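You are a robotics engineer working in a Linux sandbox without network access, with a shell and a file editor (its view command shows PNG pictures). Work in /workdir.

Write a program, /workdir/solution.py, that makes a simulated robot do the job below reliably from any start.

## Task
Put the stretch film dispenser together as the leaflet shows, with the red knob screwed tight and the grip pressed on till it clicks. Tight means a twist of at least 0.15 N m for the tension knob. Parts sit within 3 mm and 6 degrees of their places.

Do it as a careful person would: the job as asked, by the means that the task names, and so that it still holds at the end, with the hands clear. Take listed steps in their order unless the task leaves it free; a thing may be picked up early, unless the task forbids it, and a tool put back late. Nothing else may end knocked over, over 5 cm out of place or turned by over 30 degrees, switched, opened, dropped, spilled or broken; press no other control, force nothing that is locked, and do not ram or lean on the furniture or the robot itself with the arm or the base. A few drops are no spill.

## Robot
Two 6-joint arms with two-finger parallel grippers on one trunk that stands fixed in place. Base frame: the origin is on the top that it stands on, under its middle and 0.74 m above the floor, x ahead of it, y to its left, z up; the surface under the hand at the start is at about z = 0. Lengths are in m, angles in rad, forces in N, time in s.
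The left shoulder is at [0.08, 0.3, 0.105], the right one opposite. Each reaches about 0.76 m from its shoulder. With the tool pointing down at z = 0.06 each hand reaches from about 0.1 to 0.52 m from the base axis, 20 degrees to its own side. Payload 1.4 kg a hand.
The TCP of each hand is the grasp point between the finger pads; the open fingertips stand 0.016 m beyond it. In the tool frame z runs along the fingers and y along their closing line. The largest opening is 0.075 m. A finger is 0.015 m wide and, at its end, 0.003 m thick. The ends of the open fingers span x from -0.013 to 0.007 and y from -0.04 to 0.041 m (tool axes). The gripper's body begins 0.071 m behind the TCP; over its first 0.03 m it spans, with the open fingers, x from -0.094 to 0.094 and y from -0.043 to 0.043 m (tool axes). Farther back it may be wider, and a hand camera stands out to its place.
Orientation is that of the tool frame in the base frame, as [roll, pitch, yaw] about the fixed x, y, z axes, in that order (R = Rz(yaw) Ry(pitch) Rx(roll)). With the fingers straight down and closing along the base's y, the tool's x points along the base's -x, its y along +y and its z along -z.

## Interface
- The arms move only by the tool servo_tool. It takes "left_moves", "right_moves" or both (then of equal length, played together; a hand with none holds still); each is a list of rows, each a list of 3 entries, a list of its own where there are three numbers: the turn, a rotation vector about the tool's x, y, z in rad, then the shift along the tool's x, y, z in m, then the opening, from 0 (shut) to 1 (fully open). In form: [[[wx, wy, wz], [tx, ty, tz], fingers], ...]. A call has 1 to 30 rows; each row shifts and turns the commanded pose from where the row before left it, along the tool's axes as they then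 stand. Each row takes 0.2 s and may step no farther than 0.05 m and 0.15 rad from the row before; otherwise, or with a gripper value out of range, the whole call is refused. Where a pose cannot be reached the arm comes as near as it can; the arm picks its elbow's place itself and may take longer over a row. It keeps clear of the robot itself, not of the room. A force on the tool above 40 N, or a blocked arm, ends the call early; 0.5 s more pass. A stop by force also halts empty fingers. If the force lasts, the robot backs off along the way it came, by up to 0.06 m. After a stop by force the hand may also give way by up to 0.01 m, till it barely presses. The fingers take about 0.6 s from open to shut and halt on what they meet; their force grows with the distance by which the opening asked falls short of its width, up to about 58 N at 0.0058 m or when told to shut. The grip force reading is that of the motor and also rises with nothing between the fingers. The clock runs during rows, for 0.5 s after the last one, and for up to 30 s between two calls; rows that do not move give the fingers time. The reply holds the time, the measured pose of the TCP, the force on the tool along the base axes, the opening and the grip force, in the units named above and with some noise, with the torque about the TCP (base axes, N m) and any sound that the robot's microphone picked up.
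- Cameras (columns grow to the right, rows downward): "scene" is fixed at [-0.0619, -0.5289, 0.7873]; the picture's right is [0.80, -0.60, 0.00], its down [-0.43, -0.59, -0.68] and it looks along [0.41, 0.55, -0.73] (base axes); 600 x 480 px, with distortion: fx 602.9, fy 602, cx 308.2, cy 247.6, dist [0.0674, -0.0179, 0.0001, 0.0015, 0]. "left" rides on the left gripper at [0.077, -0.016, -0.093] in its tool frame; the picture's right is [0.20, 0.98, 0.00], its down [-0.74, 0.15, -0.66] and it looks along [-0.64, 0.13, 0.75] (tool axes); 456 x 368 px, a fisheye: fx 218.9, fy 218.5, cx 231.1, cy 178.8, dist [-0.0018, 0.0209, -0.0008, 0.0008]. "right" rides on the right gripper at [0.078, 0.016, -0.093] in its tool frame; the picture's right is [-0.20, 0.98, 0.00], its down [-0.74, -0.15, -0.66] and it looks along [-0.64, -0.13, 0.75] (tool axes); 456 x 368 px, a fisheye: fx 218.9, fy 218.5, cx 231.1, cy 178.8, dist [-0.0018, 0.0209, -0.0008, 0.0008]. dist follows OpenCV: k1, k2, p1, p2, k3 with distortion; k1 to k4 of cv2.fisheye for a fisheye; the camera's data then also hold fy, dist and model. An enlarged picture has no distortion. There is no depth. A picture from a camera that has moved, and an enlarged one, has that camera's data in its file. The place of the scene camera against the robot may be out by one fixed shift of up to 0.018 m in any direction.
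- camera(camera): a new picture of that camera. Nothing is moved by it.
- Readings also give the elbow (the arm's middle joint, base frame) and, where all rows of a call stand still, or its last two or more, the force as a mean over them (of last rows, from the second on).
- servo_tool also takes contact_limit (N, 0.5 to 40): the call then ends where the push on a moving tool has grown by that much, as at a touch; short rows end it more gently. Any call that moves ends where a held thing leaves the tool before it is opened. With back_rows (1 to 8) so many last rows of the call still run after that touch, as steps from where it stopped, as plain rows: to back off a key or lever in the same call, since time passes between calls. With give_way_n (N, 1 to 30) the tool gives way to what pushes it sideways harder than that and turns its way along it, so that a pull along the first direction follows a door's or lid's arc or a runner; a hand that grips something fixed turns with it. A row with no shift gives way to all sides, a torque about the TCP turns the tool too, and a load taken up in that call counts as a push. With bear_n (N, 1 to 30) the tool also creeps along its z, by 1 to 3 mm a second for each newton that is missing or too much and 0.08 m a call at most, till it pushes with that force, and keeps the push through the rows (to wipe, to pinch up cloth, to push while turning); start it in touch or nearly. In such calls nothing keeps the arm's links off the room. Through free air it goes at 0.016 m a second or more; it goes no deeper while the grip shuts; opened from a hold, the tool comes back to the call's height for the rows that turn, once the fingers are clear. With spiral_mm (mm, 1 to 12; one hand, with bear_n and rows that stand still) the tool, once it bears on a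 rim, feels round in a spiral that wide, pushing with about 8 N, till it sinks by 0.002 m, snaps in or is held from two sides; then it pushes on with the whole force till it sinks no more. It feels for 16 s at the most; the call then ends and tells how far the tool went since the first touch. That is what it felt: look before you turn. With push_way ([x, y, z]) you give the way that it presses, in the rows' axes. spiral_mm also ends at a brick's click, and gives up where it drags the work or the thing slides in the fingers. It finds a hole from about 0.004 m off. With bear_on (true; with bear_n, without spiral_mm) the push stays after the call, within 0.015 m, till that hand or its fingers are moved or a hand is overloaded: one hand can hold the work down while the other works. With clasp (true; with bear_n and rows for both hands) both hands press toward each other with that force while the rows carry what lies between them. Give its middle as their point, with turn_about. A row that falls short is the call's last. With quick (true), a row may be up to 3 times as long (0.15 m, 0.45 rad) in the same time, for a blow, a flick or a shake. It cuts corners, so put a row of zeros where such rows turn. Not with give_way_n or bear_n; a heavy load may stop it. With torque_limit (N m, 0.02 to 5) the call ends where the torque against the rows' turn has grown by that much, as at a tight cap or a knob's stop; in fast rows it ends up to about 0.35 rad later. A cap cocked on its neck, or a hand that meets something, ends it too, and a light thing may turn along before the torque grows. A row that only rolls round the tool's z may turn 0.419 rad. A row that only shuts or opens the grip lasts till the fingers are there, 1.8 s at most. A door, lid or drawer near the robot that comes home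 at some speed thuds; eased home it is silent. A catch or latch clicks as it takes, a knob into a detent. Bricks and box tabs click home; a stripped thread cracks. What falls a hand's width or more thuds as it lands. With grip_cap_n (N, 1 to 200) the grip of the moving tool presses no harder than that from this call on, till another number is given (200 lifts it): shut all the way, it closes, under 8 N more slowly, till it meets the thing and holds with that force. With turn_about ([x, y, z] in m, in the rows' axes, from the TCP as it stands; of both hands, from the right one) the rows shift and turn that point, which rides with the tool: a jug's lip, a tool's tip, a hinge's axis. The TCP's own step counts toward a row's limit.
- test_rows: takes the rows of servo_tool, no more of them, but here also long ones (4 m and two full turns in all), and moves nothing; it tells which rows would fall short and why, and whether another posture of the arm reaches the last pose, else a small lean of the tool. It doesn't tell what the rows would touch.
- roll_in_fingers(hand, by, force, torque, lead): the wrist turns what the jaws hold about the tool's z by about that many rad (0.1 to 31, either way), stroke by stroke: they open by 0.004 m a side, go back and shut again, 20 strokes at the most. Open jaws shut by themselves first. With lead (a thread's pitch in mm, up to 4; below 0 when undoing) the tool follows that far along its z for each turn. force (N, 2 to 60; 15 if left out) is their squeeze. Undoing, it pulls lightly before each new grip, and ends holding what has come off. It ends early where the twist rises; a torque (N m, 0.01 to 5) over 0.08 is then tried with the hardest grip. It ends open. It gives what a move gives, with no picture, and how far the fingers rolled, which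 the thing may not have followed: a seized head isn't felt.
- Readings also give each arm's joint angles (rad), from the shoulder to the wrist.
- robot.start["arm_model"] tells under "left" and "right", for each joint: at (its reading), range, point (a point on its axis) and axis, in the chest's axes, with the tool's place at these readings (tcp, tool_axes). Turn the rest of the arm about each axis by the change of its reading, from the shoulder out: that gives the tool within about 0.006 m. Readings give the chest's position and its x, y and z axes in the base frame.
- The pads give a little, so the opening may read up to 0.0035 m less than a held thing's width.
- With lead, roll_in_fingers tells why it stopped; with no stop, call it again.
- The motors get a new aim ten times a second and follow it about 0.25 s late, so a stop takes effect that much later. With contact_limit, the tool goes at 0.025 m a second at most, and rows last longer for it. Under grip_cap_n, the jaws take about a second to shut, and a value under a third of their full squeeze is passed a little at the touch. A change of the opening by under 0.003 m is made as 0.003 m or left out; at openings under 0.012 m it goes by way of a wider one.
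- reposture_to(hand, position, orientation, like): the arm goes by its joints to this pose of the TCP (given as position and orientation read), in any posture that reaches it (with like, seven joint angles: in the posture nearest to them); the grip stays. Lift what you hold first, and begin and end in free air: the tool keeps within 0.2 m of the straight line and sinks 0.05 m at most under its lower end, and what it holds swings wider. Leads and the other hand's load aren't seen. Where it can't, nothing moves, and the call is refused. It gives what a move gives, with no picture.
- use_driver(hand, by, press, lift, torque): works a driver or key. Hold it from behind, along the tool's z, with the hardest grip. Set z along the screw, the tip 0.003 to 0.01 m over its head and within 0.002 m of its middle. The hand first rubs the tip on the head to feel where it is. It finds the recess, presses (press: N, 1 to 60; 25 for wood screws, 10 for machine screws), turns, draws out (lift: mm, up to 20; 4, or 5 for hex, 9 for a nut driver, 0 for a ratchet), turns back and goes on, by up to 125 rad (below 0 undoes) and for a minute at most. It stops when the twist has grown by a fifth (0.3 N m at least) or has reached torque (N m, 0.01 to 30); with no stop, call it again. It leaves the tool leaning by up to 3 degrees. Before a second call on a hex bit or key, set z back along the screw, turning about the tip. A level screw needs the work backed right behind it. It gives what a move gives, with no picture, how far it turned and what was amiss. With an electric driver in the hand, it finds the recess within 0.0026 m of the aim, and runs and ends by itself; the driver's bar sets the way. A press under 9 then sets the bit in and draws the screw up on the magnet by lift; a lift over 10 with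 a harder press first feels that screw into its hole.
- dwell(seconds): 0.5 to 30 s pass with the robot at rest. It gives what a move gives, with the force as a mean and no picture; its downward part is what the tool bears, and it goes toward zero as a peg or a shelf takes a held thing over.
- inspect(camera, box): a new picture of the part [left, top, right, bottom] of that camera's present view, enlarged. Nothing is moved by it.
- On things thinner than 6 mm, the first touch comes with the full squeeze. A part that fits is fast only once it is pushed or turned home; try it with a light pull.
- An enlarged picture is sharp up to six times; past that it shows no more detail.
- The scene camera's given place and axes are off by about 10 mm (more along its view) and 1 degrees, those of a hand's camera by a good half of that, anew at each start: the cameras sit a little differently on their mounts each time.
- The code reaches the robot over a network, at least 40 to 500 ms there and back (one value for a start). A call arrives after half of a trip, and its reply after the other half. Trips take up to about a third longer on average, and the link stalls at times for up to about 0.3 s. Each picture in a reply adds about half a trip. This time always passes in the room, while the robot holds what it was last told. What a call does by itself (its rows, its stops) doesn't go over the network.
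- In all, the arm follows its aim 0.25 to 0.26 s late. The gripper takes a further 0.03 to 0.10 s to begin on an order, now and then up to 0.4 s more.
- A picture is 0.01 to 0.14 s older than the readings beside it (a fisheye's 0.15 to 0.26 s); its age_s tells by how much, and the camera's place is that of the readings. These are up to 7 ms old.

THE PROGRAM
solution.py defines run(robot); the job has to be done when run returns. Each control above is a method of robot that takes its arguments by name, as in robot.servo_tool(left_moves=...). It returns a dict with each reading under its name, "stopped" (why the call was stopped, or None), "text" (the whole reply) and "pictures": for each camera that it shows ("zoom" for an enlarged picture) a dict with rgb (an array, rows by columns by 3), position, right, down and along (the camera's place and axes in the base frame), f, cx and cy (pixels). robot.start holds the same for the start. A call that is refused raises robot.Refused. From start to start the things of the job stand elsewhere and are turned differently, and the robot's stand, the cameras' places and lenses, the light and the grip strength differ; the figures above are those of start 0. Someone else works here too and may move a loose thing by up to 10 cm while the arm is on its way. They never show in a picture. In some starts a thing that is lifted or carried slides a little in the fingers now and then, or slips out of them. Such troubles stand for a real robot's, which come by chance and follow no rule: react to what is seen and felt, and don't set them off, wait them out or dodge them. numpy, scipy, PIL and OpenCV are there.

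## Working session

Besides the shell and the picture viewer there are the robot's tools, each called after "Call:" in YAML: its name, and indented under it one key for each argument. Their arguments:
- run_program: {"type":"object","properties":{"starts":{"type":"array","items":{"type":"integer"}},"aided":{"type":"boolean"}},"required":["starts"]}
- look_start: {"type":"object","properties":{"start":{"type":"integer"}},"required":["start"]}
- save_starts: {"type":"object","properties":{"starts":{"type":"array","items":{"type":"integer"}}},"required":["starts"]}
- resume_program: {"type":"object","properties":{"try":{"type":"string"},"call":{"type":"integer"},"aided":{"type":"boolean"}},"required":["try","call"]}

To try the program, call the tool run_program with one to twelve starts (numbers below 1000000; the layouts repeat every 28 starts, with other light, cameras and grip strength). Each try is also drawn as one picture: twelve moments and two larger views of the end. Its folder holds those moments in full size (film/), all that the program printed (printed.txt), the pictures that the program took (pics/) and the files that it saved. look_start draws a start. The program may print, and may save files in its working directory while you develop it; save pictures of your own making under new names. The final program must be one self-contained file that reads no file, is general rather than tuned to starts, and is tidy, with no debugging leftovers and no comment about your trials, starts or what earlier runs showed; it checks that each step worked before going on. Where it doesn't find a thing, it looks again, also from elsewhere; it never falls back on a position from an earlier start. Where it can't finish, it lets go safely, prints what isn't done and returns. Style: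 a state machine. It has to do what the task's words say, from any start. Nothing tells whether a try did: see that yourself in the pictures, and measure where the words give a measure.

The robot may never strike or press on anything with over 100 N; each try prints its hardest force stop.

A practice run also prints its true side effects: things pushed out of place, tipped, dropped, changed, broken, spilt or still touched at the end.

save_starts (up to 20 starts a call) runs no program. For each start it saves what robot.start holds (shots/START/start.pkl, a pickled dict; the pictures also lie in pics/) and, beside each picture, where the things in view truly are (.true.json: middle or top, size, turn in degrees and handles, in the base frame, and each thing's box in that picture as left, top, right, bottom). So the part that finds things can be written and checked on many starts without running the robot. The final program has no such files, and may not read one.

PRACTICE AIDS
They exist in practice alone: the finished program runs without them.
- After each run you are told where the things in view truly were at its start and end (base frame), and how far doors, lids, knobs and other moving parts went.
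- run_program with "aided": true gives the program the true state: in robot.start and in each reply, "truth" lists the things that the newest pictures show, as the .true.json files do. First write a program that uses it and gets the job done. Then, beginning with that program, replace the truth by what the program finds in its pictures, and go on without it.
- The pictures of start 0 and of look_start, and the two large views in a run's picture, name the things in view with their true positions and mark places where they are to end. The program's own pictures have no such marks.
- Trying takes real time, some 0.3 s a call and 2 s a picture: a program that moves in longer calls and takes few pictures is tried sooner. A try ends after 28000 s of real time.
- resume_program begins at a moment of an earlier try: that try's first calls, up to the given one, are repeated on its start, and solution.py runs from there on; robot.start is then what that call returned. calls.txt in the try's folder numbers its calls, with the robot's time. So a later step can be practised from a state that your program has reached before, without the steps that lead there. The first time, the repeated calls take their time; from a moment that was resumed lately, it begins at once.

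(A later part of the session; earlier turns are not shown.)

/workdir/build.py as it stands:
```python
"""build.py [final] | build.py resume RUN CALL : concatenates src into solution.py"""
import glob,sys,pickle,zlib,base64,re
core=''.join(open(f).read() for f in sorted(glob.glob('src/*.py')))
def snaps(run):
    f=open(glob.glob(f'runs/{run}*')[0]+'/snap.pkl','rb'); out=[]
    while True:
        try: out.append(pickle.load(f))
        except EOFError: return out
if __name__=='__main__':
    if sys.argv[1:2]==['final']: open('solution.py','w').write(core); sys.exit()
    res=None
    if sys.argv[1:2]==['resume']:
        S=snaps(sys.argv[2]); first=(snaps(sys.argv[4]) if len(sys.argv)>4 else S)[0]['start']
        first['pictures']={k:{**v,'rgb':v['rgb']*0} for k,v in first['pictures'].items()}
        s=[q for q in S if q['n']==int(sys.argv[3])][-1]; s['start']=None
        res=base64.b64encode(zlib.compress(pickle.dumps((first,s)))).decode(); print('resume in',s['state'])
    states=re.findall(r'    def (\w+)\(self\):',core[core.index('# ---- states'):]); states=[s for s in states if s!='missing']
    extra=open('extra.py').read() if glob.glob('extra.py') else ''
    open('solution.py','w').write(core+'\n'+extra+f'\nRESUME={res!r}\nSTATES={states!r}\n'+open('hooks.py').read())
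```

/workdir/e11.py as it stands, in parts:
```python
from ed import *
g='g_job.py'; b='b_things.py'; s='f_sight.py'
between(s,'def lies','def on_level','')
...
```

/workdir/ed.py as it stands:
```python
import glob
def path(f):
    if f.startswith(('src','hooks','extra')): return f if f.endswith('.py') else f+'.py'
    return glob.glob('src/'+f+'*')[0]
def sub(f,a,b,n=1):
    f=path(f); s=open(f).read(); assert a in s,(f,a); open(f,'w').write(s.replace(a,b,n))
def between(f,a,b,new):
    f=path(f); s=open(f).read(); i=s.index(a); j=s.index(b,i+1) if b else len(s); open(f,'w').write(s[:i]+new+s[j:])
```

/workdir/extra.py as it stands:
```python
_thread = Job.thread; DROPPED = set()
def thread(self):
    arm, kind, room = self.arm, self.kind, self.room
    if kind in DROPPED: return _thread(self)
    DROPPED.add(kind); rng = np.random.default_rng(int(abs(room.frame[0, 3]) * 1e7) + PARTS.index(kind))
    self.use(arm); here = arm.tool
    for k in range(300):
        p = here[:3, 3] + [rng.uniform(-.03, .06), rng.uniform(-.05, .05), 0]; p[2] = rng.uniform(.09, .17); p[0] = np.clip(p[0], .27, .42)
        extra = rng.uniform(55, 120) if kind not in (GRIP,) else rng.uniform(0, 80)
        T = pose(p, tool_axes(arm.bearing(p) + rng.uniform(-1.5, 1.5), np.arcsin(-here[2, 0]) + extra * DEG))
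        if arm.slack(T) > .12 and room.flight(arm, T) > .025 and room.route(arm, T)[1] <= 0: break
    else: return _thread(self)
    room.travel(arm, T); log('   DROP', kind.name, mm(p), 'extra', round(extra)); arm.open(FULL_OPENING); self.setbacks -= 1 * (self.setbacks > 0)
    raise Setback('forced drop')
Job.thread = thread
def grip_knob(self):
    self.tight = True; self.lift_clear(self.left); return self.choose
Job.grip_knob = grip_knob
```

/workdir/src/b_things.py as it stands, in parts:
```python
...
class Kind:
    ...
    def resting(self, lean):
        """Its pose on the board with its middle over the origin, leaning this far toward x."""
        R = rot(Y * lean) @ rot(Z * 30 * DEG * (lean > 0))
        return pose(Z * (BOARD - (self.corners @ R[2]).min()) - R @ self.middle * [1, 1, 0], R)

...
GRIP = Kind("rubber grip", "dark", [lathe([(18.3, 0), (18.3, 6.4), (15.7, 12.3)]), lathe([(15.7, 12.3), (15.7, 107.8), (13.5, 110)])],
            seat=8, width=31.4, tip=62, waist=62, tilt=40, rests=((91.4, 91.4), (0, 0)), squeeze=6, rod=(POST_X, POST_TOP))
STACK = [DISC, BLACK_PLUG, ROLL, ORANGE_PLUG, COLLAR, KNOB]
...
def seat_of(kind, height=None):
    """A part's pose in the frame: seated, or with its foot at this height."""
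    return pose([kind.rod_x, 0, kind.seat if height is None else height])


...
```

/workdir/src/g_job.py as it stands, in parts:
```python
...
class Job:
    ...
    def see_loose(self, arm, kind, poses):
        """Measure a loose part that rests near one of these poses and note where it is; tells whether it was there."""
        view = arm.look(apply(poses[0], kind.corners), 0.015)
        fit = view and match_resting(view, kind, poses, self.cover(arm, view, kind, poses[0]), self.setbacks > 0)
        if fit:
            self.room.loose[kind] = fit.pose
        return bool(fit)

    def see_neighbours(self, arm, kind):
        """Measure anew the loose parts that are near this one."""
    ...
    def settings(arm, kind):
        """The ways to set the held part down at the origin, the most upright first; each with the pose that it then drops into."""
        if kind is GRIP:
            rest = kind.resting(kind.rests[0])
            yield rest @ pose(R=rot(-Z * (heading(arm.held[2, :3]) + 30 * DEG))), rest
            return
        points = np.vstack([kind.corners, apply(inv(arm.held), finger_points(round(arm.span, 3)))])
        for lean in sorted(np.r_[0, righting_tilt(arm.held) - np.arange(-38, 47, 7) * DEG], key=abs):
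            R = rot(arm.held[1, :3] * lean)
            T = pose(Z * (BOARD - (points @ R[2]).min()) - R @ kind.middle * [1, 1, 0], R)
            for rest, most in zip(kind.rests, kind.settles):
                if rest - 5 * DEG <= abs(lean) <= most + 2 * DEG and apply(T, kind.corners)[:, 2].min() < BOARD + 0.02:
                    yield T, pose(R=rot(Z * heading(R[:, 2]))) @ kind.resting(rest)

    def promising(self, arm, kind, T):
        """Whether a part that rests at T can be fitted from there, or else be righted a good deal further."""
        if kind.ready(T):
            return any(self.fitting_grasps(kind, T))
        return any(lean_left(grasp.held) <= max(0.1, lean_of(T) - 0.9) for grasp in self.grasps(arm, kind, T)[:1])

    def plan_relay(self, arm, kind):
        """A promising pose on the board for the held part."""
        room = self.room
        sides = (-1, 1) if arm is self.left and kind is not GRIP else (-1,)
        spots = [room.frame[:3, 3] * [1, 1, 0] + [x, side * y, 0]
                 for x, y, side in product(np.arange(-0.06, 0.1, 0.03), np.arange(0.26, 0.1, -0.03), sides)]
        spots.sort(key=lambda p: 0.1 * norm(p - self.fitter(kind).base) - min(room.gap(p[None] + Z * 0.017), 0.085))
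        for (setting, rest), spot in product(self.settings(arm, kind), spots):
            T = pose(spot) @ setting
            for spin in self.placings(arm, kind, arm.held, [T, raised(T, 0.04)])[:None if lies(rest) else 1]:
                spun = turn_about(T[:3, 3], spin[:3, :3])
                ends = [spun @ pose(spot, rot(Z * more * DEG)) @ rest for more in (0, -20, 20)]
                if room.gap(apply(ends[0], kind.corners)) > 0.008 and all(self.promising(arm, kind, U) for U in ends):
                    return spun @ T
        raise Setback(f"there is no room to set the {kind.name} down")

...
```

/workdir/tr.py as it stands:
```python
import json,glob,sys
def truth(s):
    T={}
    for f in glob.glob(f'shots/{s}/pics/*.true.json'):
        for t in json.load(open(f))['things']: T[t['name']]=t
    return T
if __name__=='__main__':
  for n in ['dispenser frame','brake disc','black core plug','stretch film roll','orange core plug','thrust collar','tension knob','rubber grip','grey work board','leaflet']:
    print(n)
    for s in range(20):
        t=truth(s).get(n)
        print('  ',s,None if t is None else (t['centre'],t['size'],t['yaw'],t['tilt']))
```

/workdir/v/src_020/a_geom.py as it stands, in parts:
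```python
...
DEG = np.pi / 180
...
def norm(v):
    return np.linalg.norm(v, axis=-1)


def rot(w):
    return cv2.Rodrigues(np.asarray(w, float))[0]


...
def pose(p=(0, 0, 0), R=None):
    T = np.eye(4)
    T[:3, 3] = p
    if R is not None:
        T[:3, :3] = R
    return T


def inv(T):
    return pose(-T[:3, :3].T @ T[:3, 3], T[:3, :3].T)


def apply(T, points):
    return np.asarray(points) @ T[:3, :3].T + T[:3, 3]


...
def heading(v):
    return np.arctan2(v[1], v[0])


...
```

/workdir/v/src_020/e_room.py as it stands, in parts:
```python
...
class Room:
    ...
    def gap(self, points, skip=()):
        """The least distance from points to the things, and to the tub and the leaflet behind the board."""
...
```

```bash
cd /workdir && python3 - <<'EOF'
from ed import *
sub('b_things','rests=((91.4, 91.4), (0, 0))','rests=((91.4, 91.4), (0, 0), (180, 180))')
sub('g_job','''            rest = kind.resting(kind.rests[0])
            yield rest @ pose(R=rot(-Z * (heading(arm.held[2, :3]) + 30 * DEG))), rest
            return
''','''            rest = kind.resting(kind.rests[0])
            yield rest @ pose(R=rot(-Z * (heading(arm.held[2, :3]) + 30 * DEG))), rest
            yield kind.resting(0), kind.resting(0)
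            return
''')
sub('g_job','''        """A promising pose on the board for the held part."""''','''        """A free pose on the board for the held part, a promising one if there is any."""''')
sub('g_job','''        for (setting, rest), spot in product(self.settings(arm, kind), spots):
''','''        for choosy, (setting, rest), spot in product((True, False), self.settings(arm, kind), spots):
''')
sub('g_job','''                if room.gap(apply(ends[0], kind.corners)) > 0.008 and all(self.promising(arm, kind, U) for U in ends):
''','''                if room.gap(apply(ends[0], kind.corners)) > 0.008 and all(self.promising(arm, kind, U) for U in ends if choosy):
''')
sub('g_job','''        if fit:
            self.room.loose[kind] = fit.pose
        return bool(fit)
''','''        if not fit or norm(apply(inv(self.room.frame @ seat_of(kind)) @ fit.pose, kind.middle)[:2]) < 0.015:
            return False
        self.room.loose[kind] = fit.pose
        return True
''')
sub('g_job','''        """Measure a loose part that rests near one of these poses and note where it is; tells whether it was there."""''',
'''        """Measure a part that rests near one of these poses and note where it is; tells whether it was there, and not on its rod."""''')
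EOF
cat t22.py | head -40
```

```text
"""offline: right a fallen part by relays, with a simple model of how it flops"""
from plan_test import *
BAS={BLACK_PLUG:[(66,0),(115,180),(135,121),(181,180)],ORANGE_PLUG:[(40,0),(112,59),(181,180)],KNOB:[(32,0),(75,53),(115,90),(181,180)],ROLL:[(27,0),(181,90)],DISC:[(75,0),(181,90)],COLLAR:[(70,0),(181,90)]}
rng=np.random.default_rng(int(sys.argv[1]))
for trial in range(int(sys.argv[2])):
    s=int(rng.integers(20)); job=setup(s); room=job.room; kind=[BLACK_PLUG,ORANGE_PLUG,KNOB,ROLL,KNOB,ORANGE_PLUG,BLACK_PLUG,DISC][trial%8]
    for k in STACK[:STACK.index(kind)]: room.fitted.append(k); del room.loose[k]
    p0=room.loose.pop(kind)[:3,3]; job.kind=kind; lean=rng.choice(kind.rests[1:])
    while True:
        t=rng.random(); p=(p0*t+(1-t)*apply(room.frame,X*SPINDLE_X)+rng.normal(size=3)*.03)*[1,1,0]
        T=pose(p,rot(Z*rng.random()*6.3))@kind.resting(lean)
        if room.gap(apply(T,kind.corners))>0.002: break
    room.loose[kind]=T; out=[f'{s} {kind.name[:6]} {np.degrees(lean):.0f} at {(p-room.frame[:3,3])[:2]*1e3} h{np.degrees(heading(T[:3,2])):.0f}:']; t0=time.time()
    try:
        for it in range(6):
            job.picks+=1
            k,arm,T,held,sp,op=job.plan_pick(); del room.loose[k]; arm.held=held; arm.span=sp
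            cl=room.clearance(arm,T@inv(held),op)
            if k is kind and arm is job.fitter(k) and k.ready(T) and job.plan_fitting(arm,k,held) is not None: out.append('DONE'); break
            U=job.plan_relay(arm,k); th=np.degrees(np.arccos(np.clip(U[2,2],-1,1)))
            out.append(f'{k.name[:3]}{arm.side[0].upper()}{cl*1e3:.0f} t{np.degrees(np.arcsin(-(T@inv(held))[2,0])):.0f}>{np.degrees(np.arcsin(-(U@inv(held))[2,0])):.0f} ={th:.0f}')
            if k is not GRIP: U=pose(apply(U,k.middle)*[1,1,0],rot(Z*heading(U[:3,2])))@k.resting(next(r for b,r in BAS[k] if th<b)*DEG)
            room.loose[k]=U
        else: out.append('LOOP')
    except Setback as e: out.append(str(e))
    print(' '.join(out),f'{time.time()-t0:.0f}s',flush=True)
```

```bash
cd /workdir && : > extra.py && python3 build.py && (timeout 500 python3 plan_test.py 2>&1 | tail -4 | cut -c1-200)
```

```text
16 0.065 braL18 blaL19 strL98 oraR28> oraL33 thrL13 tenR15> tenL55 rubR82 6s
17 0.115 braL10 blaL26 strL72 oraR18> oraL49 thrL17 tenL39 rubR40 5s
18 0.115 braL7 blaL19 thrR22> strL84 oraR16> oraL26 thrL49 tenL39 rubR21 7s
19 0.115 braL21 blaL21 strL88 oraL28 thrL28 tenL39 rubR24 3s
```

Call:
run_program:
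  starts: [36,29,30,31,32,34,37,38,39,41,42,44]
  aided: true

```text
start 36: the program ran to its end; ended at 1088 s after 591 calls; force stops 0; side effects: none; picture: runs/022_start36/film.png
truly, at the start (base frame, m): brake disc middle [0.413, 0.074, 0.017], turned 141.0 degrees; black core plug middle [0.388, 0.493, 0.026], turned -75.0 degrees; stretch film roll middle [0.369, 0.415, 0.062], turned 180.0 degrees; orange core plug middle [0.446, -0.097, 0.027], turned -105.0 degrees; thrust collar middle [0.45, -0.022, 0.017], turned 115.0 degrees; tension knob middle [0.393, -0.265, 0.025], turned 89.0 degrees; rubber grip middle [0.303, -0.253, 0.029], turned -1.0 degrees; orange t-shirt middle [0.597, -0.247, 0.04], its own corners (two of the hem, then the upper outer ends) [[0.553, -0.254, 0.006], [0.598, -0.255, 0.005], [0.652, -0.325, 0.005], [0.584, -0.137, 0.005]], the middle of its top edge [0.644, -0.232, 0.006], 19% lying open; white clothes tub middle [0.599, -0.24, 0.038], turned -90.0 degrees; dispenser frame middle [0.325, 0.215, 0.09], turned -180.0 degrees; grey work board middle [0.325, 0.15, 0.009], turned -90.0 degrees; bundle of card pads middle [0.606, 0.67, 0.014], turned -87.0 degrees
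truly, at the end (base frame, m): black core plug middle [0.367, 0.215, 0.042], turned -7.0 degrees; stretch film roll middle [0.367, 0.215, 0.085], turned 66.0 degrees; orange core plug middle [0.367, 0.214, 0.129], turned -109.0 degrees; thrust collar middle [0.368, 0.214, 0.148], turned 170.0 degrees; tension knob middle [0.367, 0.215, 0.165], turned 115.0 degrees; rubber grip middle [0.269, 0.216, 0.075], turned -158.0 degrees; dispenser frame middle [0.325, 0.215, 0.09], turned 179.0 degrees; grey work board middle [0.325, 0.15, 0.009], turned -90.0 degrees; leaflet middle [0.599, 0.18, 0.133], turned -90.0 degrees; orange t-shirt middle [0.597, -0.247, 0.04], its own corners (two of the hem, then the upper outer ends) [[0.553, -0.254, 0.006], [0.598, -0.255, 0.005], [0.652, -0.325, 0.005], [0.584, -0.137, 0.005]], the middle of its top edge [0.644, -0.232, 0.006], 19% lying open
Setback: the black core plug does not sit well in the hand
Setback: the stretch film roll was not seen where it had been
Setback: the tension knob is not in the hand
Setback: the tension knob is not in the hand
The dispenser is put together.

start 29: the program ran to its end; ended at 952 s after 505 calls; force stops 0; side effects: none; picture: runs/022_start29/film.png
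truly, at the start (base frame, m): brake disc middle [0.448, 0.207, 0.017], turned -178.0 degrees; black core plug middle [0.381, 0.43, 0.026], turned -124.0 degrees; stretch film roll middle [0.425, 0.32, 0.062], turned 7.0 degrees; orange core plug middle [0.459, -0.227, 0.027], turned 0.0 degrees; thrust collar middle [0.461, -0.022, 0.017], turned -99.0 degrees; tension knob middle [0.295, -0.28, 0.025], turned 61.0 degrees; rubber grip middle [0.445, -0.493, 0.017], turned -94.0 degrees; orange t-shirt middle [0.602, -0.355, 0.04], its own corners (two of the hem, then the upper outer ends) [[0.558, -0.361, 0.006], [0.603, -0.363, 0.005], [0.657, -0.433, 0.005], [0.589, -0.245, 0.005]], the middle of its top edge [0.649, -0.34, 0.006], 19% lying open; white clothes tub middle [0.604, -0.348, 0.038], turned -90.0 degrees; grey work board middle [0.325, 0.05, 0.009], turned -90.0 degrees; bundle of card pads middle [0.606, 0.57, 0.014], turned -87.0 degrees; dispenser frame middle [0.325, 0.115, 0.09], turned -180.0 degrees; leaflet middle [0.599, 0.08, 0.133], turned -90.0 degrees
truly, at the end (base frame, m): brake disc middle [0.368, 0.114, 0.024], turned 164.0 degrees; black core plug middle [0.368, 0.115, 0.042], turned -179.0 degrees; stretch film roll middle [0.369, 0.114, 0.085], turned -27.0 degrees; orange core plug middle [0.368, 0.114, 0.129], turned 66.0 degrees; thrust collar middle [0.368, 0.114, 0.148], turned -135.0 degrees; tension knob middle [0.368, 0.114, 0.165], turned 102.0 degrees; rubber grip middle [0.27, 0.116, 0.075], turned 136.0 degrees; dispenser frame middle [0.326, 0.115, 0.09], turned 179.0 degrees; orange t-shirt middle [0.602, -0.355, 0.04], its own corners (two of the hem, then the upper outer ends) [[0.558, -0.361, 0.006],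 [0.603, -0.363, 0.005], [0.657, -0.433, 0.005], [0.589, -0.245, 0.005]], the middle of its top edge [0.649, -0.34, 0.006], 19% lying open; white clothes tub middle [0.604, -0.348, 0.038], turned -90.0 degrees; grey work board middle [0.325, 0.05, 0.009], turned -90.0 degrees; bundle of card pads middle [0.606, 0.57, 0.014], turned -87.0 degrees
The dispenser is put together.

start 30: the program ran to its end; ended at 885 s after 524 calls; force stops 0; side effects: none; picture: runs/022_start30/film.png
truly, at the start (base frame, m): brake disc middle [0.305, 0.25, 0.017], turned -90.0 degrees; black core plug middle [0.325, 0.35, 0.026], turned -90.0 degrees; stretch film roll middle [0.407, 0.324, 0.062], turned 111.0 degrees; orange core plug middle [0.429, -0.313, 0.027], turned 120.0 degrees; thrust collar middle [0.444, 0.025, 0.017], turned 176.0 degrees; tension knob middle [0.337, -0.356, 0.025], turned -52.0 degrees; rubber grip middle [0.33, -0.197, 0.029], turned -37.0 degrees; dispenser frame middle [0.325, 0.115, 0.09], turned -180.0 degrees; orange t-shirt middle [0.597, -0.347, 0.04], its own corners (two of the hem, then the upper outer ends) [[0.553, -0.354, 0.006], [0.598, -0.355, 0.005], [0.652, -0.425, 0.005], [0.584, -0.237, 0.005]], the middle of its top edge [0.644, -0.332, 0.006], 19% lying open; white clothes tub middle [0.599, -0.34, 0.038], turned -90.0 degrees; grey work board middle [0.325, 0.05, 0.009], turned -90.0 degrees; leaflet middle [0.599, 0.08, 0.133], turned -90.0 degrees; bundle of card pads middle [0.606, 0.57, 0.014], turned -87.0 degrees
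truly, at the end (base frame, m): black core plug middle [0.367, 0.115, 0.042], turned -114.0 degrees; stretch film roll middle [0.367, 0.114, 0.085], turned 78.0 degrees; orange core plug middle [0.368, 0.114, 0.129], turned 153.0 degrees; thrust collar middle [0.368, 0.114, 0.148], turned 150.0 degrees; tension knob middle [0.367, 0.114, 0.165], turned -19.0 degrees; rubber grip middle [0.269, 0.116, 0.075], turned -70.0 degrees; dispenser frame middle [0.325, 0.115, 0.09], turned 179.0 degrees; orange t-shirt middle [0.597, -0.347, 0.04], its own corners (two of the hem, then the upper outer ends) [[0.553, -0.354, 0.006], [0.598, -0.355, 0.005], [0.652, -0.425, 0.005], [0.584, -0.237, 0.005]], the middle of its top edge [0.644, -0.332, 0.006], 19% lying open; white clothes tub middle [0.599, -0.34, 0.038], turned -90.0 degrees; grey work board middle [0.325, 0.05, 0.009], turned -90.0 degrees; bundle of card pads middle [0.606, 0.57, 0.014], turned -87.0 degrees
Setback: the orange core plug is not in the hand
The dispenser is put together.

start 31: the program ran to its end; ended at 862 s after 514 calls; force stops 0; side effects: none; picture: runs/022_start31/film.png
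truly, at the start (base frame, m): brake disc middle [0.377, 0.196, 0.017], turned 172.0 degrees; black core plug middle [0.37, 0.416, 0.026], turned 169.0 degrees; stretch film roll middle [0.404, 0.308, 0.062], turned 161.0 degrees; orange core plug middle [0.455, -0.195, 0.027], turned -23.0 degrees; thrust collar middle [0.384, 0.021, 0.017], turned 50.0 degrees; tension knob middle [0.3, -0.23, 0.025], turned 77.0 degrees; rubber grip middle [0.382, -0.256, 0.029], turned 5.0 degrees; dispenser frame middle [0.325, 0.115, 0.09], turned -180.0 degrees; grey work board middle [0.325, 0.05, 0.009], turned -90.0 degrees; orange t-shirt middle [0.597, -0.347, 0.04], its own corners (two of the hem, then the upper outer ends) [[0.553, -0.354, 0.006], [0.598, -0.355, 0.005], [0.652, -0.425, 0.005], [0.584, -0.237, 0.005]], the middle of its top edge [0.644, -0.332, 0.006], 19% lying open; white clothes tub middle [0.599, -0.34, 0.038], turned -90.0 degrees; leaflet middle [0.599, 0.075, 0.133], turned -90.0 degrees; bundle of card pads middle [0.606, 0.57, 0.014], turned -87.0 degrees
truly, at the end (base frame, m): brake disc middle [0.368, 0.115, 0.024], turned -166.0 degrees; black core plug middle [0.368, 0.115, 0.042], turned 114.0 degrees; stretch film roll middle [0.368, 0.115, 0.085], turned 132.0 degrees; orange core plug middle [0.368, 0.115, 0.129], turned 36.0 degrees; thrust collar middle [0.369, 0.115, 0.148], turned 96.0 degrees; tension knob middle [0.368, 0.114, 0.165], turned 37.0 degrees; rubber grip middle [0.27, 0.116, 0.075], turned -173.0 degrees; dispenser frame middle [0.326, 0.115, 0.09], turned 179.0 degrees; orange t-shirt middle [0.597, -0.347, 0.04], its own corners (two of the hem, then the upper outer ends) [[0.553, -0.354, 0.006], [0.598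, -0.355, 0.005], [0.652, -0.425, 0.005], [0.584, -0.237, 0.005]], the middle of its top edge [0.644, -0.332, 0.006], 19% lying open; grey work board middle [0.325, 0.05, 0.009], turned -90.0 degrees; white clothes tub middle [0.599, -0.34, 0.038], turned -90.0 degrees; bundle of card pads middle [0.606, 0.57, 0.014], turned -87.0 degrees
The dispenser is put together.

start 32: the program ran to its end; ended at 973 s after 507 calls; force stops 0; side effects: none; picture: runs/022_start32/film.png
truly, at the start (base frame, m): brake disc middle [0.405, 0.035, 0.017], turned -71.0 degrees; black core plug middle [0.325, 0.35, 0.026], turned -90.0 degrees; stretch film roll middle [0.443, 0.316, 0.062], turned 26.0 degrees; orange core plug middle [0.449, -0.182, 0.027], turned -132.0 degrees; thrust collar middle [0.339, 0.014, 0.017], turned -127.0 degrees; tension knob middle [0.42, -0.331, 0.025], turned -180.0 degrees; rubber grip middle [0.312, -0.291, 0.029], turned 15.0 degrees; dispenser frame middle [0.325, 0.115, 0.09], turned -180.0 degrees; orange t-shirt middle [0.597, -0.347, 0.04], its own corners (two of the hem, then the upper outer ends) [[0.553, -0.354, 0.006], [0.598, -0.355, 0.005], [0.652, -0.425, 0.005], [0.584, -0.237, 0.005]], the middle of its top edge [0.644, -0.332, 0.006], 19% lying open; white clothes tub middle [0.599, -0.34, 0.038], turned -90.0 degrees; grey work board middle [0.325, 0.05, 0.009], turned -90.0 degrees; leaflet middle [0.599, 0.08, 0.133], turned -90.0 degrees; bundle of card pads middle [0.606, 0.57, 0.014], turned -87.0 degrees
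truly, at the end (base frame, m): brake disc middle [0.367, 0.115, 0.024], turned 13.0 degrees; black core plug middle [0.367, 0.115, 0.042], turned -135.0 degrees; stretch film roll middle [0.367, 0.115, 0.085], turned -4.0 degrees; orange core plug middle [0.367, 0.115, 0.129], turned -54.0 degrees; thrust collar middle [0.368, 0.114, 0.148], turned -146.0 degrees; tension knob middle [0.367, 0.114, 0.165], turned -141.0 degrees; rubber grip middle [0.269, 0.116, 0.075], turned -163.0 degrees; dispenser frame middle [0.325, 0.115, 0.09], turned 179.0 degrees; orange t-shirt middle [0.597, -0.347, 0.04], its own corners (two of the hem, then the upper outer ends) [[0.553, -0.354, 0.006], [0.598, -0.355, 0.005], [0.652, -0.425, 0.005], [0.584, -0.237, 0.005]], the middle of its top edge [0.644, -0.332, 0.006], 19% lying open; white clothes tub middle [0.599, -0.34, 0.038], turned -90.0 degrees; grey work board middle [0.325, 0.05, 0.009], turned -90.0 degrees; bundle of card pads middle [0.606, 0.57, 0.014], turned -87.0 degrees
The dispenser is put together.

start 34: the program ran to its end; ended at 1081 s after 508 calls; force stops 0; side effects: none; picture: runs/022_start34/film.png
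truly, at the start (base frame, m): brake disc middle [0.453, 0.205, 0.017], turned 83.0 degrees; black core plug middle [0.373, 0.425, 0.026], turned -117.0 degrees; stretch film roll middle [0.442, 0.335, 0.062], turned -123.0 degrees; orange core plug middle [0.433, -0.319, 0.027], turned 161.0 degrees; thrust collar middle [0.404, 0.01, 0.017], turned 111.0 degrees; tension knob middle [0.468, -0.15, 0.025], turned -23.0 degrees; rubber grip middle [0.402, -0.161, 0.029], turned 56.0 degrees; dispenser frame middle [0.325, 0.165, 0.09], turned -180.0 degrees; orange t-shirt middle [0.597, -0.297, 0.04], its own corners (two of the hem, then the upper outer ends) [[0.553, -0.304, 0.006], [0.598, -0.305, 0.005], [0.652, -0.375, 0.005], [0.584, -0.187, 0.005]], the middle of its top edge [0.644, -0.282, 0.006], 19% lying open; grey work board middle [0.325, 0.1, 0.009], turned -90.0 degrees; white clothes tub middle [0.599, -0.29, 0.038], turned -90.0 degrees; leaflet middle [0.599, 0.13, 0.133], turned -90.0 degrees
truly, at the end (base frame, m): brake disc middle [0.366, 0.164, 0.024], turned 64.0 degrees; black core plug middle [0.367, 0.165, 0.042], turned -167.0 degrees; stretch film roll middle [0.367, 0.165, 0.085], turned -146.0 degrees; orange core plug middle [0.367, 0.165, 0.129], turned -105.0 degrees; thrust collar middle [0.368, 0.164, 0.148], turned 122.0 degrees; tension knob middle [0.367, 0.164, 0.165], turned 49.0 degrees; rubber grip middle [0.269, 0.166, 0.075], turned -158.0 degrees; dispenser frame middle [0.325, 0.165, 0.09], turned 179.0 degrees; grey work board middle [0.325, 0.1, 0.009], turned -90.0 degrees; orange t-shirt middle [0.597, -0.297, 0.04], its own corners (two of the hem, then the upper outer ends) [[0.553, -0.304, 0.006], [0.598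, -0.305, 0.005], [0.652, -0.375, 0.005], [0.584, -0.187, 0.005]], the middle of its top edge [0.644, -0.282, 0.006], 19% lying open; white clothes tub middle [0.599, -0.29, 0.038], turned -90.0 degrees; leaflet middle [0.599, 0.13, 0.133], turned -90.0 degrees
The dispenser is put together.

start 37: the program ran to its end; ended at 1085 s after 526 calls; force stops 0; side effects: none; picture: runs/022_start37/film.png
truly, at the start (base frame, m): brake disc middle [0.437, -0.029, 0.017], turned -92.0 degrees; black core plug middle [0.325, 0.35, 0.026], turned -90.0 degrees; stretch film roll middle [0.41, 0.411, 0.062], turned 141.0 degrees; orange core plug middle [0.422, -0.352, 0.027], turned -144.0 degrees; thrust collar middle [0.368, 0.017, 0.017], turned 31.0 degrees; tension knob middle [0.29, -0.259, 0.025], turned 40.0 degrees; rubber grip middle [0.366, -0.208, 0.029], turned 60.0 degrees; dispenser frame middle [0.325, 0.115, 0.09], turned -180.0 degrees; orange t-shirt middle [0.601, -0.354, 0.04], its own corners (two of the hem, then the upper outer ends) [[0.557, -0.36, 0.006], [0.602, -0.361, 0.005], [0.656, -0.431, 0.005], [0.587, -0.243, 0.005]], the middle of its top edge [0.647, -0.338, 0.006], 19% lying open; white clothes tub middle [0.602, -0.346, 0.038], turned -90.0 degrees; grey work board middle [0.325, 0.05, 0.009], turned -90.0 degrees; leaflet middle [0.599, 0.08, 0.133], turned -90.0 degrees; bundle of card pads middle [0.606, 0.57, 0.014], turned -87.0 degrees
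truly, at the end (base frame, m): brake disc middle [0.367, 0.114, 0.024], turned -84.0 degrees; black core plug middle [0.368, 0.114, 0.042], turned -139.0 degrees; stretch film roll middle [0.369, 0.114, 0.085], turned 99.0 degrees; orange core plug middle [0.368, 0.114, 0.129], turned -86.0 degrees; thrust collar middle [0.368, 0.114, 0.148], turned 49.0 degrees; tension knob middle [0.368, 0.114, 0.165], turned 96.0 degrees; rubber grip middle [0.27, 0.116, 0.075], turned -174.0 degrees; dispenser frame middle [0.326, 0.115, 0.09], turned 179.0 degrees; orange t-shirt middle [0.601, -0.354, 0.04], its own corners (two of the hem, then the upper outer ends) [[0.557, -0.36, 0.006], [0.602, -0.361, 0.005], [0.656, -0.431, 0.005], [0.587, -0.243, 0.005]], the middle of its top edge [0.647, -0.338, 0.006], 19% lying open; white clothes tub middle [0.602, -0.346, 0.038], turned -90.0 degrees; grey work board middle [0.325, 0.05, 0.009], turned -90.0 degrees; bundle of card pads middle [0.606, 0.57, 0.014], turned -87.0 degrees
Setback: the thrust collar was not seen where it had been
The dispenser is put together.

start 38: the program ran to its end; ended at 941 s after 510 calls; force stops 0; side effects: none; picture: runs/022_start38/film.png
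truly, at the start (base frame, m): brake disc middle [0.433, 0.203, 0.017], turned -75.0 degrees; black core plug middle [0.398, 0.4, 0.026], turned 45.0 degrees; stretch film roll middle [0.419, 0.306, 0.062], turned -90.0 degrees; orange core plug middle [0.303, -0.256, 0.027], turned 7.0 degrees; thrust collar middle [0.431, -0.1, 0.017], turned -117.0 degrees; tension knob middle [0.359, -0.361, 0.025], turned 162.0 degrees; rubber grip middle [0.442, -0.316, 0.029], turned -139.0 degrees; dispenser frame middle [0.325, 0.115, 0.09], turned 180.0 degrees; orange t-shirt middle [0.597, -0.347, 0.04], its own corners (two of the hem, then the upper outer ends) [[0.553, -0.354, 0.006], [0.598, -0.355, 0.005], [0.652, -0.425, 0.005], [0.584, -0.237, 0.005]], the middle of its top edge [0.644, -0.332, 0.006], 19% lying open; white clothes tub middle [0.599, -0.34, 0.038], turned -90.0 degrees; grey work board middle [0.325, 0.05, 0.009], turned -90.0 degrees; leaflet middle [0.599, 0.08, 0.133], turned -90.0 degrees; bundle of card pads middle [0.606, 0.57, 0.014], turned -87.0 degrees
truly, at the end (base frame, m): brake disc middle [0.367, 0.115, 0.024], turned -134.0 degrees; black core plug middle [0.367, 0.115, 0.042], turned -16.0 degrees; stretch film roll middle [0.368, 0.115, 0.085], turned -123.0 degrees; orange core plug middle [0.368, 0.115, 0.129], turned 87.0 degrees; thrust collar middle [0.368, 0.115, 0.148], turned -108.0 degrees; tension knob middle [0.367, 0.114, 0.165], turned -148.0 degrees; rubber grip middle [0.269, 0.116, 0.075], turned -15.0 degrees; dispenser frame middle [0.325, 0.115, 0.09], turned 179.0 degrees; orange t-shirt middle [0.597, -0.347, 0.04], its own corners (two of the hem, then the upper outer ends) [[0.553, -0.354, 0.006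], [0.598, -0.355, 0.005], [0.652, -0.425, 0.005], [0.584, -0.237, 0.005]], the middle of its top edge [0.644, -0.332, 0.006], 19% lying open; white clothes tub middle [0.599, -0.34, 0.038], turned -90.0 degrees; grey work board middle [0.325, 0.05, 0.009], turned -90.0 degrees; bundle of card pads middle [0.606, 0.57, 0.014], turned -87.0 degrees
Setback: the black core plug was not seen where it had been
The dispenser is put together.

start 39: the program ran to its end; ended at 1181 s after 681 calls; force stops 0; side effects: none; picture: runs/022_start39/film.png
truly, at the start (base frame, m): brake disc middle [0.305, 0.2, 0.017], turned -90.0 degrees; black core plug middle [0.397, 0.371, 0.026], turned 155.0 degrees; stretch film roll middle [0.415, 0.268, 0.062], turned -90.0 degrees; orange core plug middle [0.453, -0.273, 0.027], turned -23.0 degrees; thrust collar middle [0.448, 0.075, 0.017], turned 33.0 degrees; tension knob middle [0.363, -0.245, 0.025], turned 177.0 degrees; rubber grip middle [0.403, -0.367, 0.029], turned -133.0 degrees; orange t-shirt middle [0.604, -0.391, 0.04], its own corners (two of the hem, then the upper outer ends) [[0.56, -0.397, 0.006], [0.605, -0.399, 0.005], [0.658, -0.469, 0.005], [0.591, -0.281, 0.005]], the middle of its top edge [0.65, -0.376, 0.006], 19% lying open; white clothes tub middle [0.606, -0.384, 0.038], turned -90.0 degrees; dispenser frame middle [0.325, 0.065, 0.09], turned -180.0 degrees; grey work board middle [0.325, 0.0, 0.009], turned -90.0 degrees; bundle of card pads middle [0.606, 0.52, 0.014], turned -87.0 degrees; leaflet middle [0.599, 0.03, 0.133], turned -90.0 degrees
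truly, at the end (base frame, m): black core plug middle [0.368, 0.065, 0.042], turned 103.0 degrees; stretch film roll middle [0.369, 0.065, 0.085], turned -164.0 degrees; orange core plug middle [0.368, 0.064, 0.129], turned 35.0 degrees; thrust collar middle [0.369, 0.064, 0.148], turned 5.0 degrees; tension knob middle [0.368, 0.065, 0.165], turned 151.0 degrees; rubber grip middle [0.27, 0.066, 0.075], turned -79.0 degrees; orange t-shirt middle [0.604, -0.391, 0.04], its own corners (two of the hem, then the upper outer ends) [[0.56, -0.397, 0.006], [0.605, -0.399, 0.005], [0.658, -0.469, 0.005], [0.591, -0.281, 0.005]], the middle of its top edge [0.65, -0.376, 0.006], 19% lying open; dispenser frame middle [0.326, 0.065, 0.09], turned 179.0 degrees; white clothes tub middle [0.606, -0.384, 0.038], turned -90.0 degrees; bundle of card pads middle [0.606, 0.52, 0.014], turned -87.0 degrees
Setback: the tension knob is not in the hand
The dispenser is put together.

start 41: the program ran to its end; ended at 833 s after 486 calls; force stops 0; side effects: none; picture: runs/022_start41/film.png
truly, at the start (base frame, m): brake disc middle [0.405, 0.096, 0.017], turned 47.0 degrees; black core plug middle [0.325, 0.45, 0.026], turned -90.0 degrees; stretch film roll middle [0.441, 0.404, 0.062], turned -154.0 degrees; orange core plug middle [0.328, -0.149, 0.027], turned 14.0 degrees; thrust collar middle [0.322, 0.011, 0.017], turned -98.0 degrees; tension knob middle [0.416, -0.27, 0.025], turned 0.0 degrees; rubber grip middle [0.397, -0.2, 0.029], turned 11.0 degrees; orange t-shirt middle [0.597, -0.247, 0.04], its own corners (two of the hem, then the upper outer ends) [[0.553, -0.254, 0.006], [0.598, -0.255, 0.005], [0.652, -0.325, 0.005],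 [0.584, -0.137, 0.005]], the middle of its top edge [0.644, -0.232, 0.006], 19% lying open; white clothes tub middle [0.599, -0.24, 0.038], turned -90.0 degrees; dispenser frame middle [0.325, 0.215, 0.09], turned -180.0 degrees; grey work board middle [0.325, 0.15, 0.009], turned -90.0 degrees; bundle of card pads middle [0.606, 0.67, 0.014], turned -87.0 degrees
truly, at the end (base frame, m): brake disc middle [0.367, 0.216, 0.024], turned 47.0 degrees; black core plug middle [0.367, 0.216, 0.042], turned -144.0 degrees; stretch film roll middle [0.368, 0.216, 0.085], turned 176.0 degrees; orange core plug middle [0.368, 0.215, 0.129], turned 58.0 degrees; thrust collar middle [0.368, 0.216, 0.148], turned -81.0 degrees; tension knob middle [0.367, 0.216, 0.165], turned 114.0 degrees; rubber grip middle [0.269, 0.216, 0.075], turned -69.0 degrees; dispenser frame middle [0.325, 0.216, 0.09], turned 180.0 degrees; grey work board middle [0.325, 0.15, 0.009], turned -90.0 degrees; orange t-shirt middle [0.597, -0.247, 0.04], its own corners (two of the hem, then the upper outer ends) [[0.553, -0.254, 0.006], [0.598, -0.255, 0.005], [0.652, -0.325, 0.005], [0.584, -0.137, 0.005]], the middle of its top edge [0.644, -0.232, 0.006], 19% lying open; white clothes tub middle [0.599, -0.24, 0.038], turned -90.0 degrees; leaflet middle [0.599, 0.18, 0.133], turned -90.0 degrees
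The dispenser is put together.

start 42: the program ran to its end; ended at 932 s after 503 calls; force stops 0; side effects: none; picture: runs/022_start42/film.png
truly, at the start (base frame, m): brake disc middle [0.305, 0.25, 0.017], turned -90.0 degrees; black core plug middle [0.325, 0.35, 0.026], turned -90.0 degrees; stretch film roll middle [0.41, 0.343, 0.062], turned 110.0 degrees; orange core plug middle [0.434, -0.265, 0.027], turned -133.0 degrees; thrust collar middle [0.296, 0.035, 0.017], turned 69.0 degrees; tension knob middle [0.298, -0.326, 0.025], turned -48.0 degrees; rubber grip middle [0.346, -0.252, 0.029], turned 88.0 degrees; dispenser frame middle [0.325, 0.115, 0.09], turned -180.0 degrees; orange t-shirt middle [0.603, -0.335, 0.04], its own corners (two of the hem, then the upper outer ends) [[0.559, -0.342, 0.006], [0.604, -0.342, 0.005], [0.66, -0.411, 0.005], [0.587, -0.225, 0.005]], the middle of its top edge [0.649, -0.318, 0.006], 19% lying open; white clothes tub middle [0.604, -0.327, 0.038], turned -89.0 degrees; grey work board middle [0.325, 0.05, 0.009], turned -90.0 degrees; leaflet middle [0.599, 0.08, 0.133], turned -90.0 degrees; bundle of card pads middle [0.606, 0.57, 0.014], turned -87.0 degrees
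truly, at the end (base frame, m): brake disc middle [0.367, 0.115, 0.024], turned -109.0 degrees; black core plug middle [0.367, 0.114, 0.042], turned -131.0 degrees; stretch film roll middle [0.368, 0.114, 0.085], turned 67.0 degrees; orange core plug middle [0.368, 0.114, 0.129], turned -68.0 degrees; thrust collar middle [0.368, 0.114, 0.148], turned -1.0 degrees; tension knob middle [0.367, 0.114, 0.165], turned -22.0 degrees; rubber grip middle [0.269, 0.116, 0.075], turned -70.0 degrees; dispenser frame middle [0.325, 0.115, 0.09], turned 179.0 degrees; orange t-shirt middle [0.603, -0.335, 0.04], its own corners (two of the hem, then the upper outer ends) [[0.559, -0.342, 0.006], [0.604, -0.342, 0.005], [0.66, -0.411, 0.005], [0.587, -0.225, 0.005]], the middle of its top edge [0.649, -0.318, 0.006], 19% lying open; white clothes tub middle [0.604, -0.327, 0.038], turned -89.0 degrees; grey work board middle [0.325, 0.05, 0.009], turned -90.0 degrees; bundle of card pads middle [0.606, 0.57, 0.014], turned -87.0 degrees
The dispenser is put together.

start 44: the program ran to its end; ended at 1118 s after 661 calls; force stops 0; side effects: none; picture: runs/022_start44/film.png
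truly, at the start (base frame, m): brake disc middle [0.382, 0.164, 0.017], turned -111.0 degrees; black core plug middle [0.325, 0.3, 0.026], turned -90.0 degrees; stretch film roll middle [0.407, 0.299, 0.062], turned 160.0 degrees; orange core plug middle [0.374, -0.414, 0.027], turned -70.0 degrees; thrust collar middle [0.468, 0.086, 0.017], turned -61.0 degrees; tension knob middle [0.426, -0.227, 0.025], turned 26.0 degrees; rubber grip middle [0.328, -0.303, 0.029], turned 46.0 degrees; orange t-shirt middle [0.599, -0.401, 0.04], its own corners (two of the hem, then the upper outer ends) [[0.555, -0.407, 0.006], [0.6, -0.408, 0.005], [0.654, -0.478, 0.005], [0.587, -0.29, 0.005]], the middle of its top edge [0.646, -0.385, 0.006], 19% lying open; white clothes tub middle [0.601, -0.393, 0.038], turned -90.0 degrees; dispenser frame middle [0.325, 0.065, 0.09], turned -180.0 degrees; bundle of card pads middle [0.606, 0.52, 0.014], turned -87.0 degrees; grey work board middle [0.325, 0.0, 0.009], turned -90.0 degrees; leaflet middle [0.599, 0.03, 0.133], turned -90.0 degrees
truly, at the end (base frame, m): brake disc middle [0.367, 0.065, 0.024], turned -120.0 degrees; black core plug middle [0.368, 0.065, 0.042], turned -121.0 degrees; stretch film roll middle [0.368, 0.065, 0.085], turned -170.0 degrees; orange core plug middle [0.368, 0.065, 0.129], turned 14.0 degrees; thrust collar middle [0.368, 0.065, 0.148], turned -45.0 degrees; tension knob middle [0.367, 0.064, 0.165], turned 93.0 degrees; rubber grip middle [0.269, 0.066, 0.075], turned -163.0 degrees; dispenser frame middle [0.325, 0.065, 0.09], turned 179.0 degrees; orange t-shirt middle [0.599, -0.401, 0.04], its own corners (two of the hem, then the upper outer ends) [[0.555, -0.407, 0.006],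 [0.6, -0.408, 0.005], [0.654, -0.478, 0.005], [0.587, -0.29, 0.005]], the middle of its top edge [0.646, -0.385, 0.006], 19% lying open; white clothes tub middle [0.601, -0.393, 0.038], turned -90.0 degrees; bundle of card pads middle [0.606, 0.52, 0.014], turned -87.0 degrees
Setback: the tension knob was not seen where it had been
The dispenser is put together.
```

```bash
cd /workdir; cp solution.py v/sol_022.py; rm -rf v/src_022; cp -r src v/src_022; python3 sm.py 022 | cut -c1-600
```

```text
022_start29 S@40 bra@61 bla@99 str@139 ora@190 > ora@208 thr@244 ten@277 > ten@296 rub@447 P #500snap | strokes 18 END calls 505 cpu 77.713033982
022_start30 S@39 bra@58 bla@95 str@133 ora@186 > STOP#200 [the orange core plug is not in the hand] R S@200 ora@206 > ora@226 thr@263 ten@295 > ten@314 rub@465 w w P #519snap | strokes 18 END calls 524 cpu 85.285796706
022_start31 S@38 bra@56 bla@94 str@134 > str@152 ora@204 > ora@222 thr@258 ten@292 w rub@452 rub@455 w w w w P #509snap | strokes 18 END calls 514 cpu 73.974753189
022_start32 S@36 bra@62 bla@101 str@141 ora@194 > ora@214 thr@250 ten@283 > ten@303 rub@452 P #502snap | strokes 18 END calls 507 cpu 76.723208291
022_start34 S@38 bra@64 bla@100 str@138 ora@189 > ora@208 thr@245 ten@279 no:283_see_loose > ten@299 rub@450 no:470_see_frame w P #503snap | strokes 18 END calls 508 cpu 74.980919074
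022_start36 S@35 bra@56 bra@61 bla@99 [the black core plug does not sit well in the hand] R > bla@120 no:123_see_loose str@160 no:163_see_loose no:166_see_loose [the stretch film roll was not seen where it had been] R S@166 str@169 > str@186 ora@236 thr@273 ten@307 no:311_see_loose > ten@327 STOP#340 [the tension knob is not in the hand] R S@340 ten@346 STOP#354 [the tension knob is not in the hand] R S@354 ten@360 > ten@380 rub@533 rub@536 w P #586snap | strokes 18 END calls 591 cpu 126.22951120
022_start37 S@38 bra@56 bla@92 str@132 > str@150 ora@203 > ora@222 thr@256 no:259_see_loose [the thrust collar was not seen where it had been] R thr@262 ten@295 > ten@313 rub@466 w w w P #521snap | strokes 18 END calls 526 cpu 79.137181293
022_start38 S@36 bra@53 bla@90 no:097_see_loose [the black core plug was not seen where it had been] R bla@100 str@139 ora@190 > ora@210 thr@245 ten@278 > ten@296 rub@451 no:471_see_frame no:472_see_rod w P #505snap | strokes 18 END calls 510 cpu 80.196011493
022_start39 S@36 bra@54 bla@91 str@130 > str@149 > str@165 > str@184 ora@236 > ora@257 thr@293 ten@325 > STOP#339 [the tension knob is not in the hand] R S@339 ten@346 > ten@365 rub@612 no:632_see_frame w w P #676snap | strokes 34 END calls 681 cpu 124.13606259
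022_start41 S@40 bra@58 bla@96 str@134 ora@186 thr@222 ten@256 > ten@275 rub@426 w w w P #481snap | strokes 18 END calls 486 cpu 70.2043571
022_start42 S@38 bra@56 bla@95 str@134 ora@187 > ora@207 thr@242 ten@276 > ten@294 rub@445 w P #498snap | strokes 18 END calls 503 cpu 75.717563488
022_start44 S@40 bra@59 bla@98 str@138 > str@158 > str@176 > str@194 > str@212 ora@263 > ora@283 thr@319 ten@353 > ten@373 no:379_see_loose [the tension knob was not seen where it had been] R ten@382 rub@597 w P #656snap | strokes 29 END calls 661 cpu 108.62700690
```

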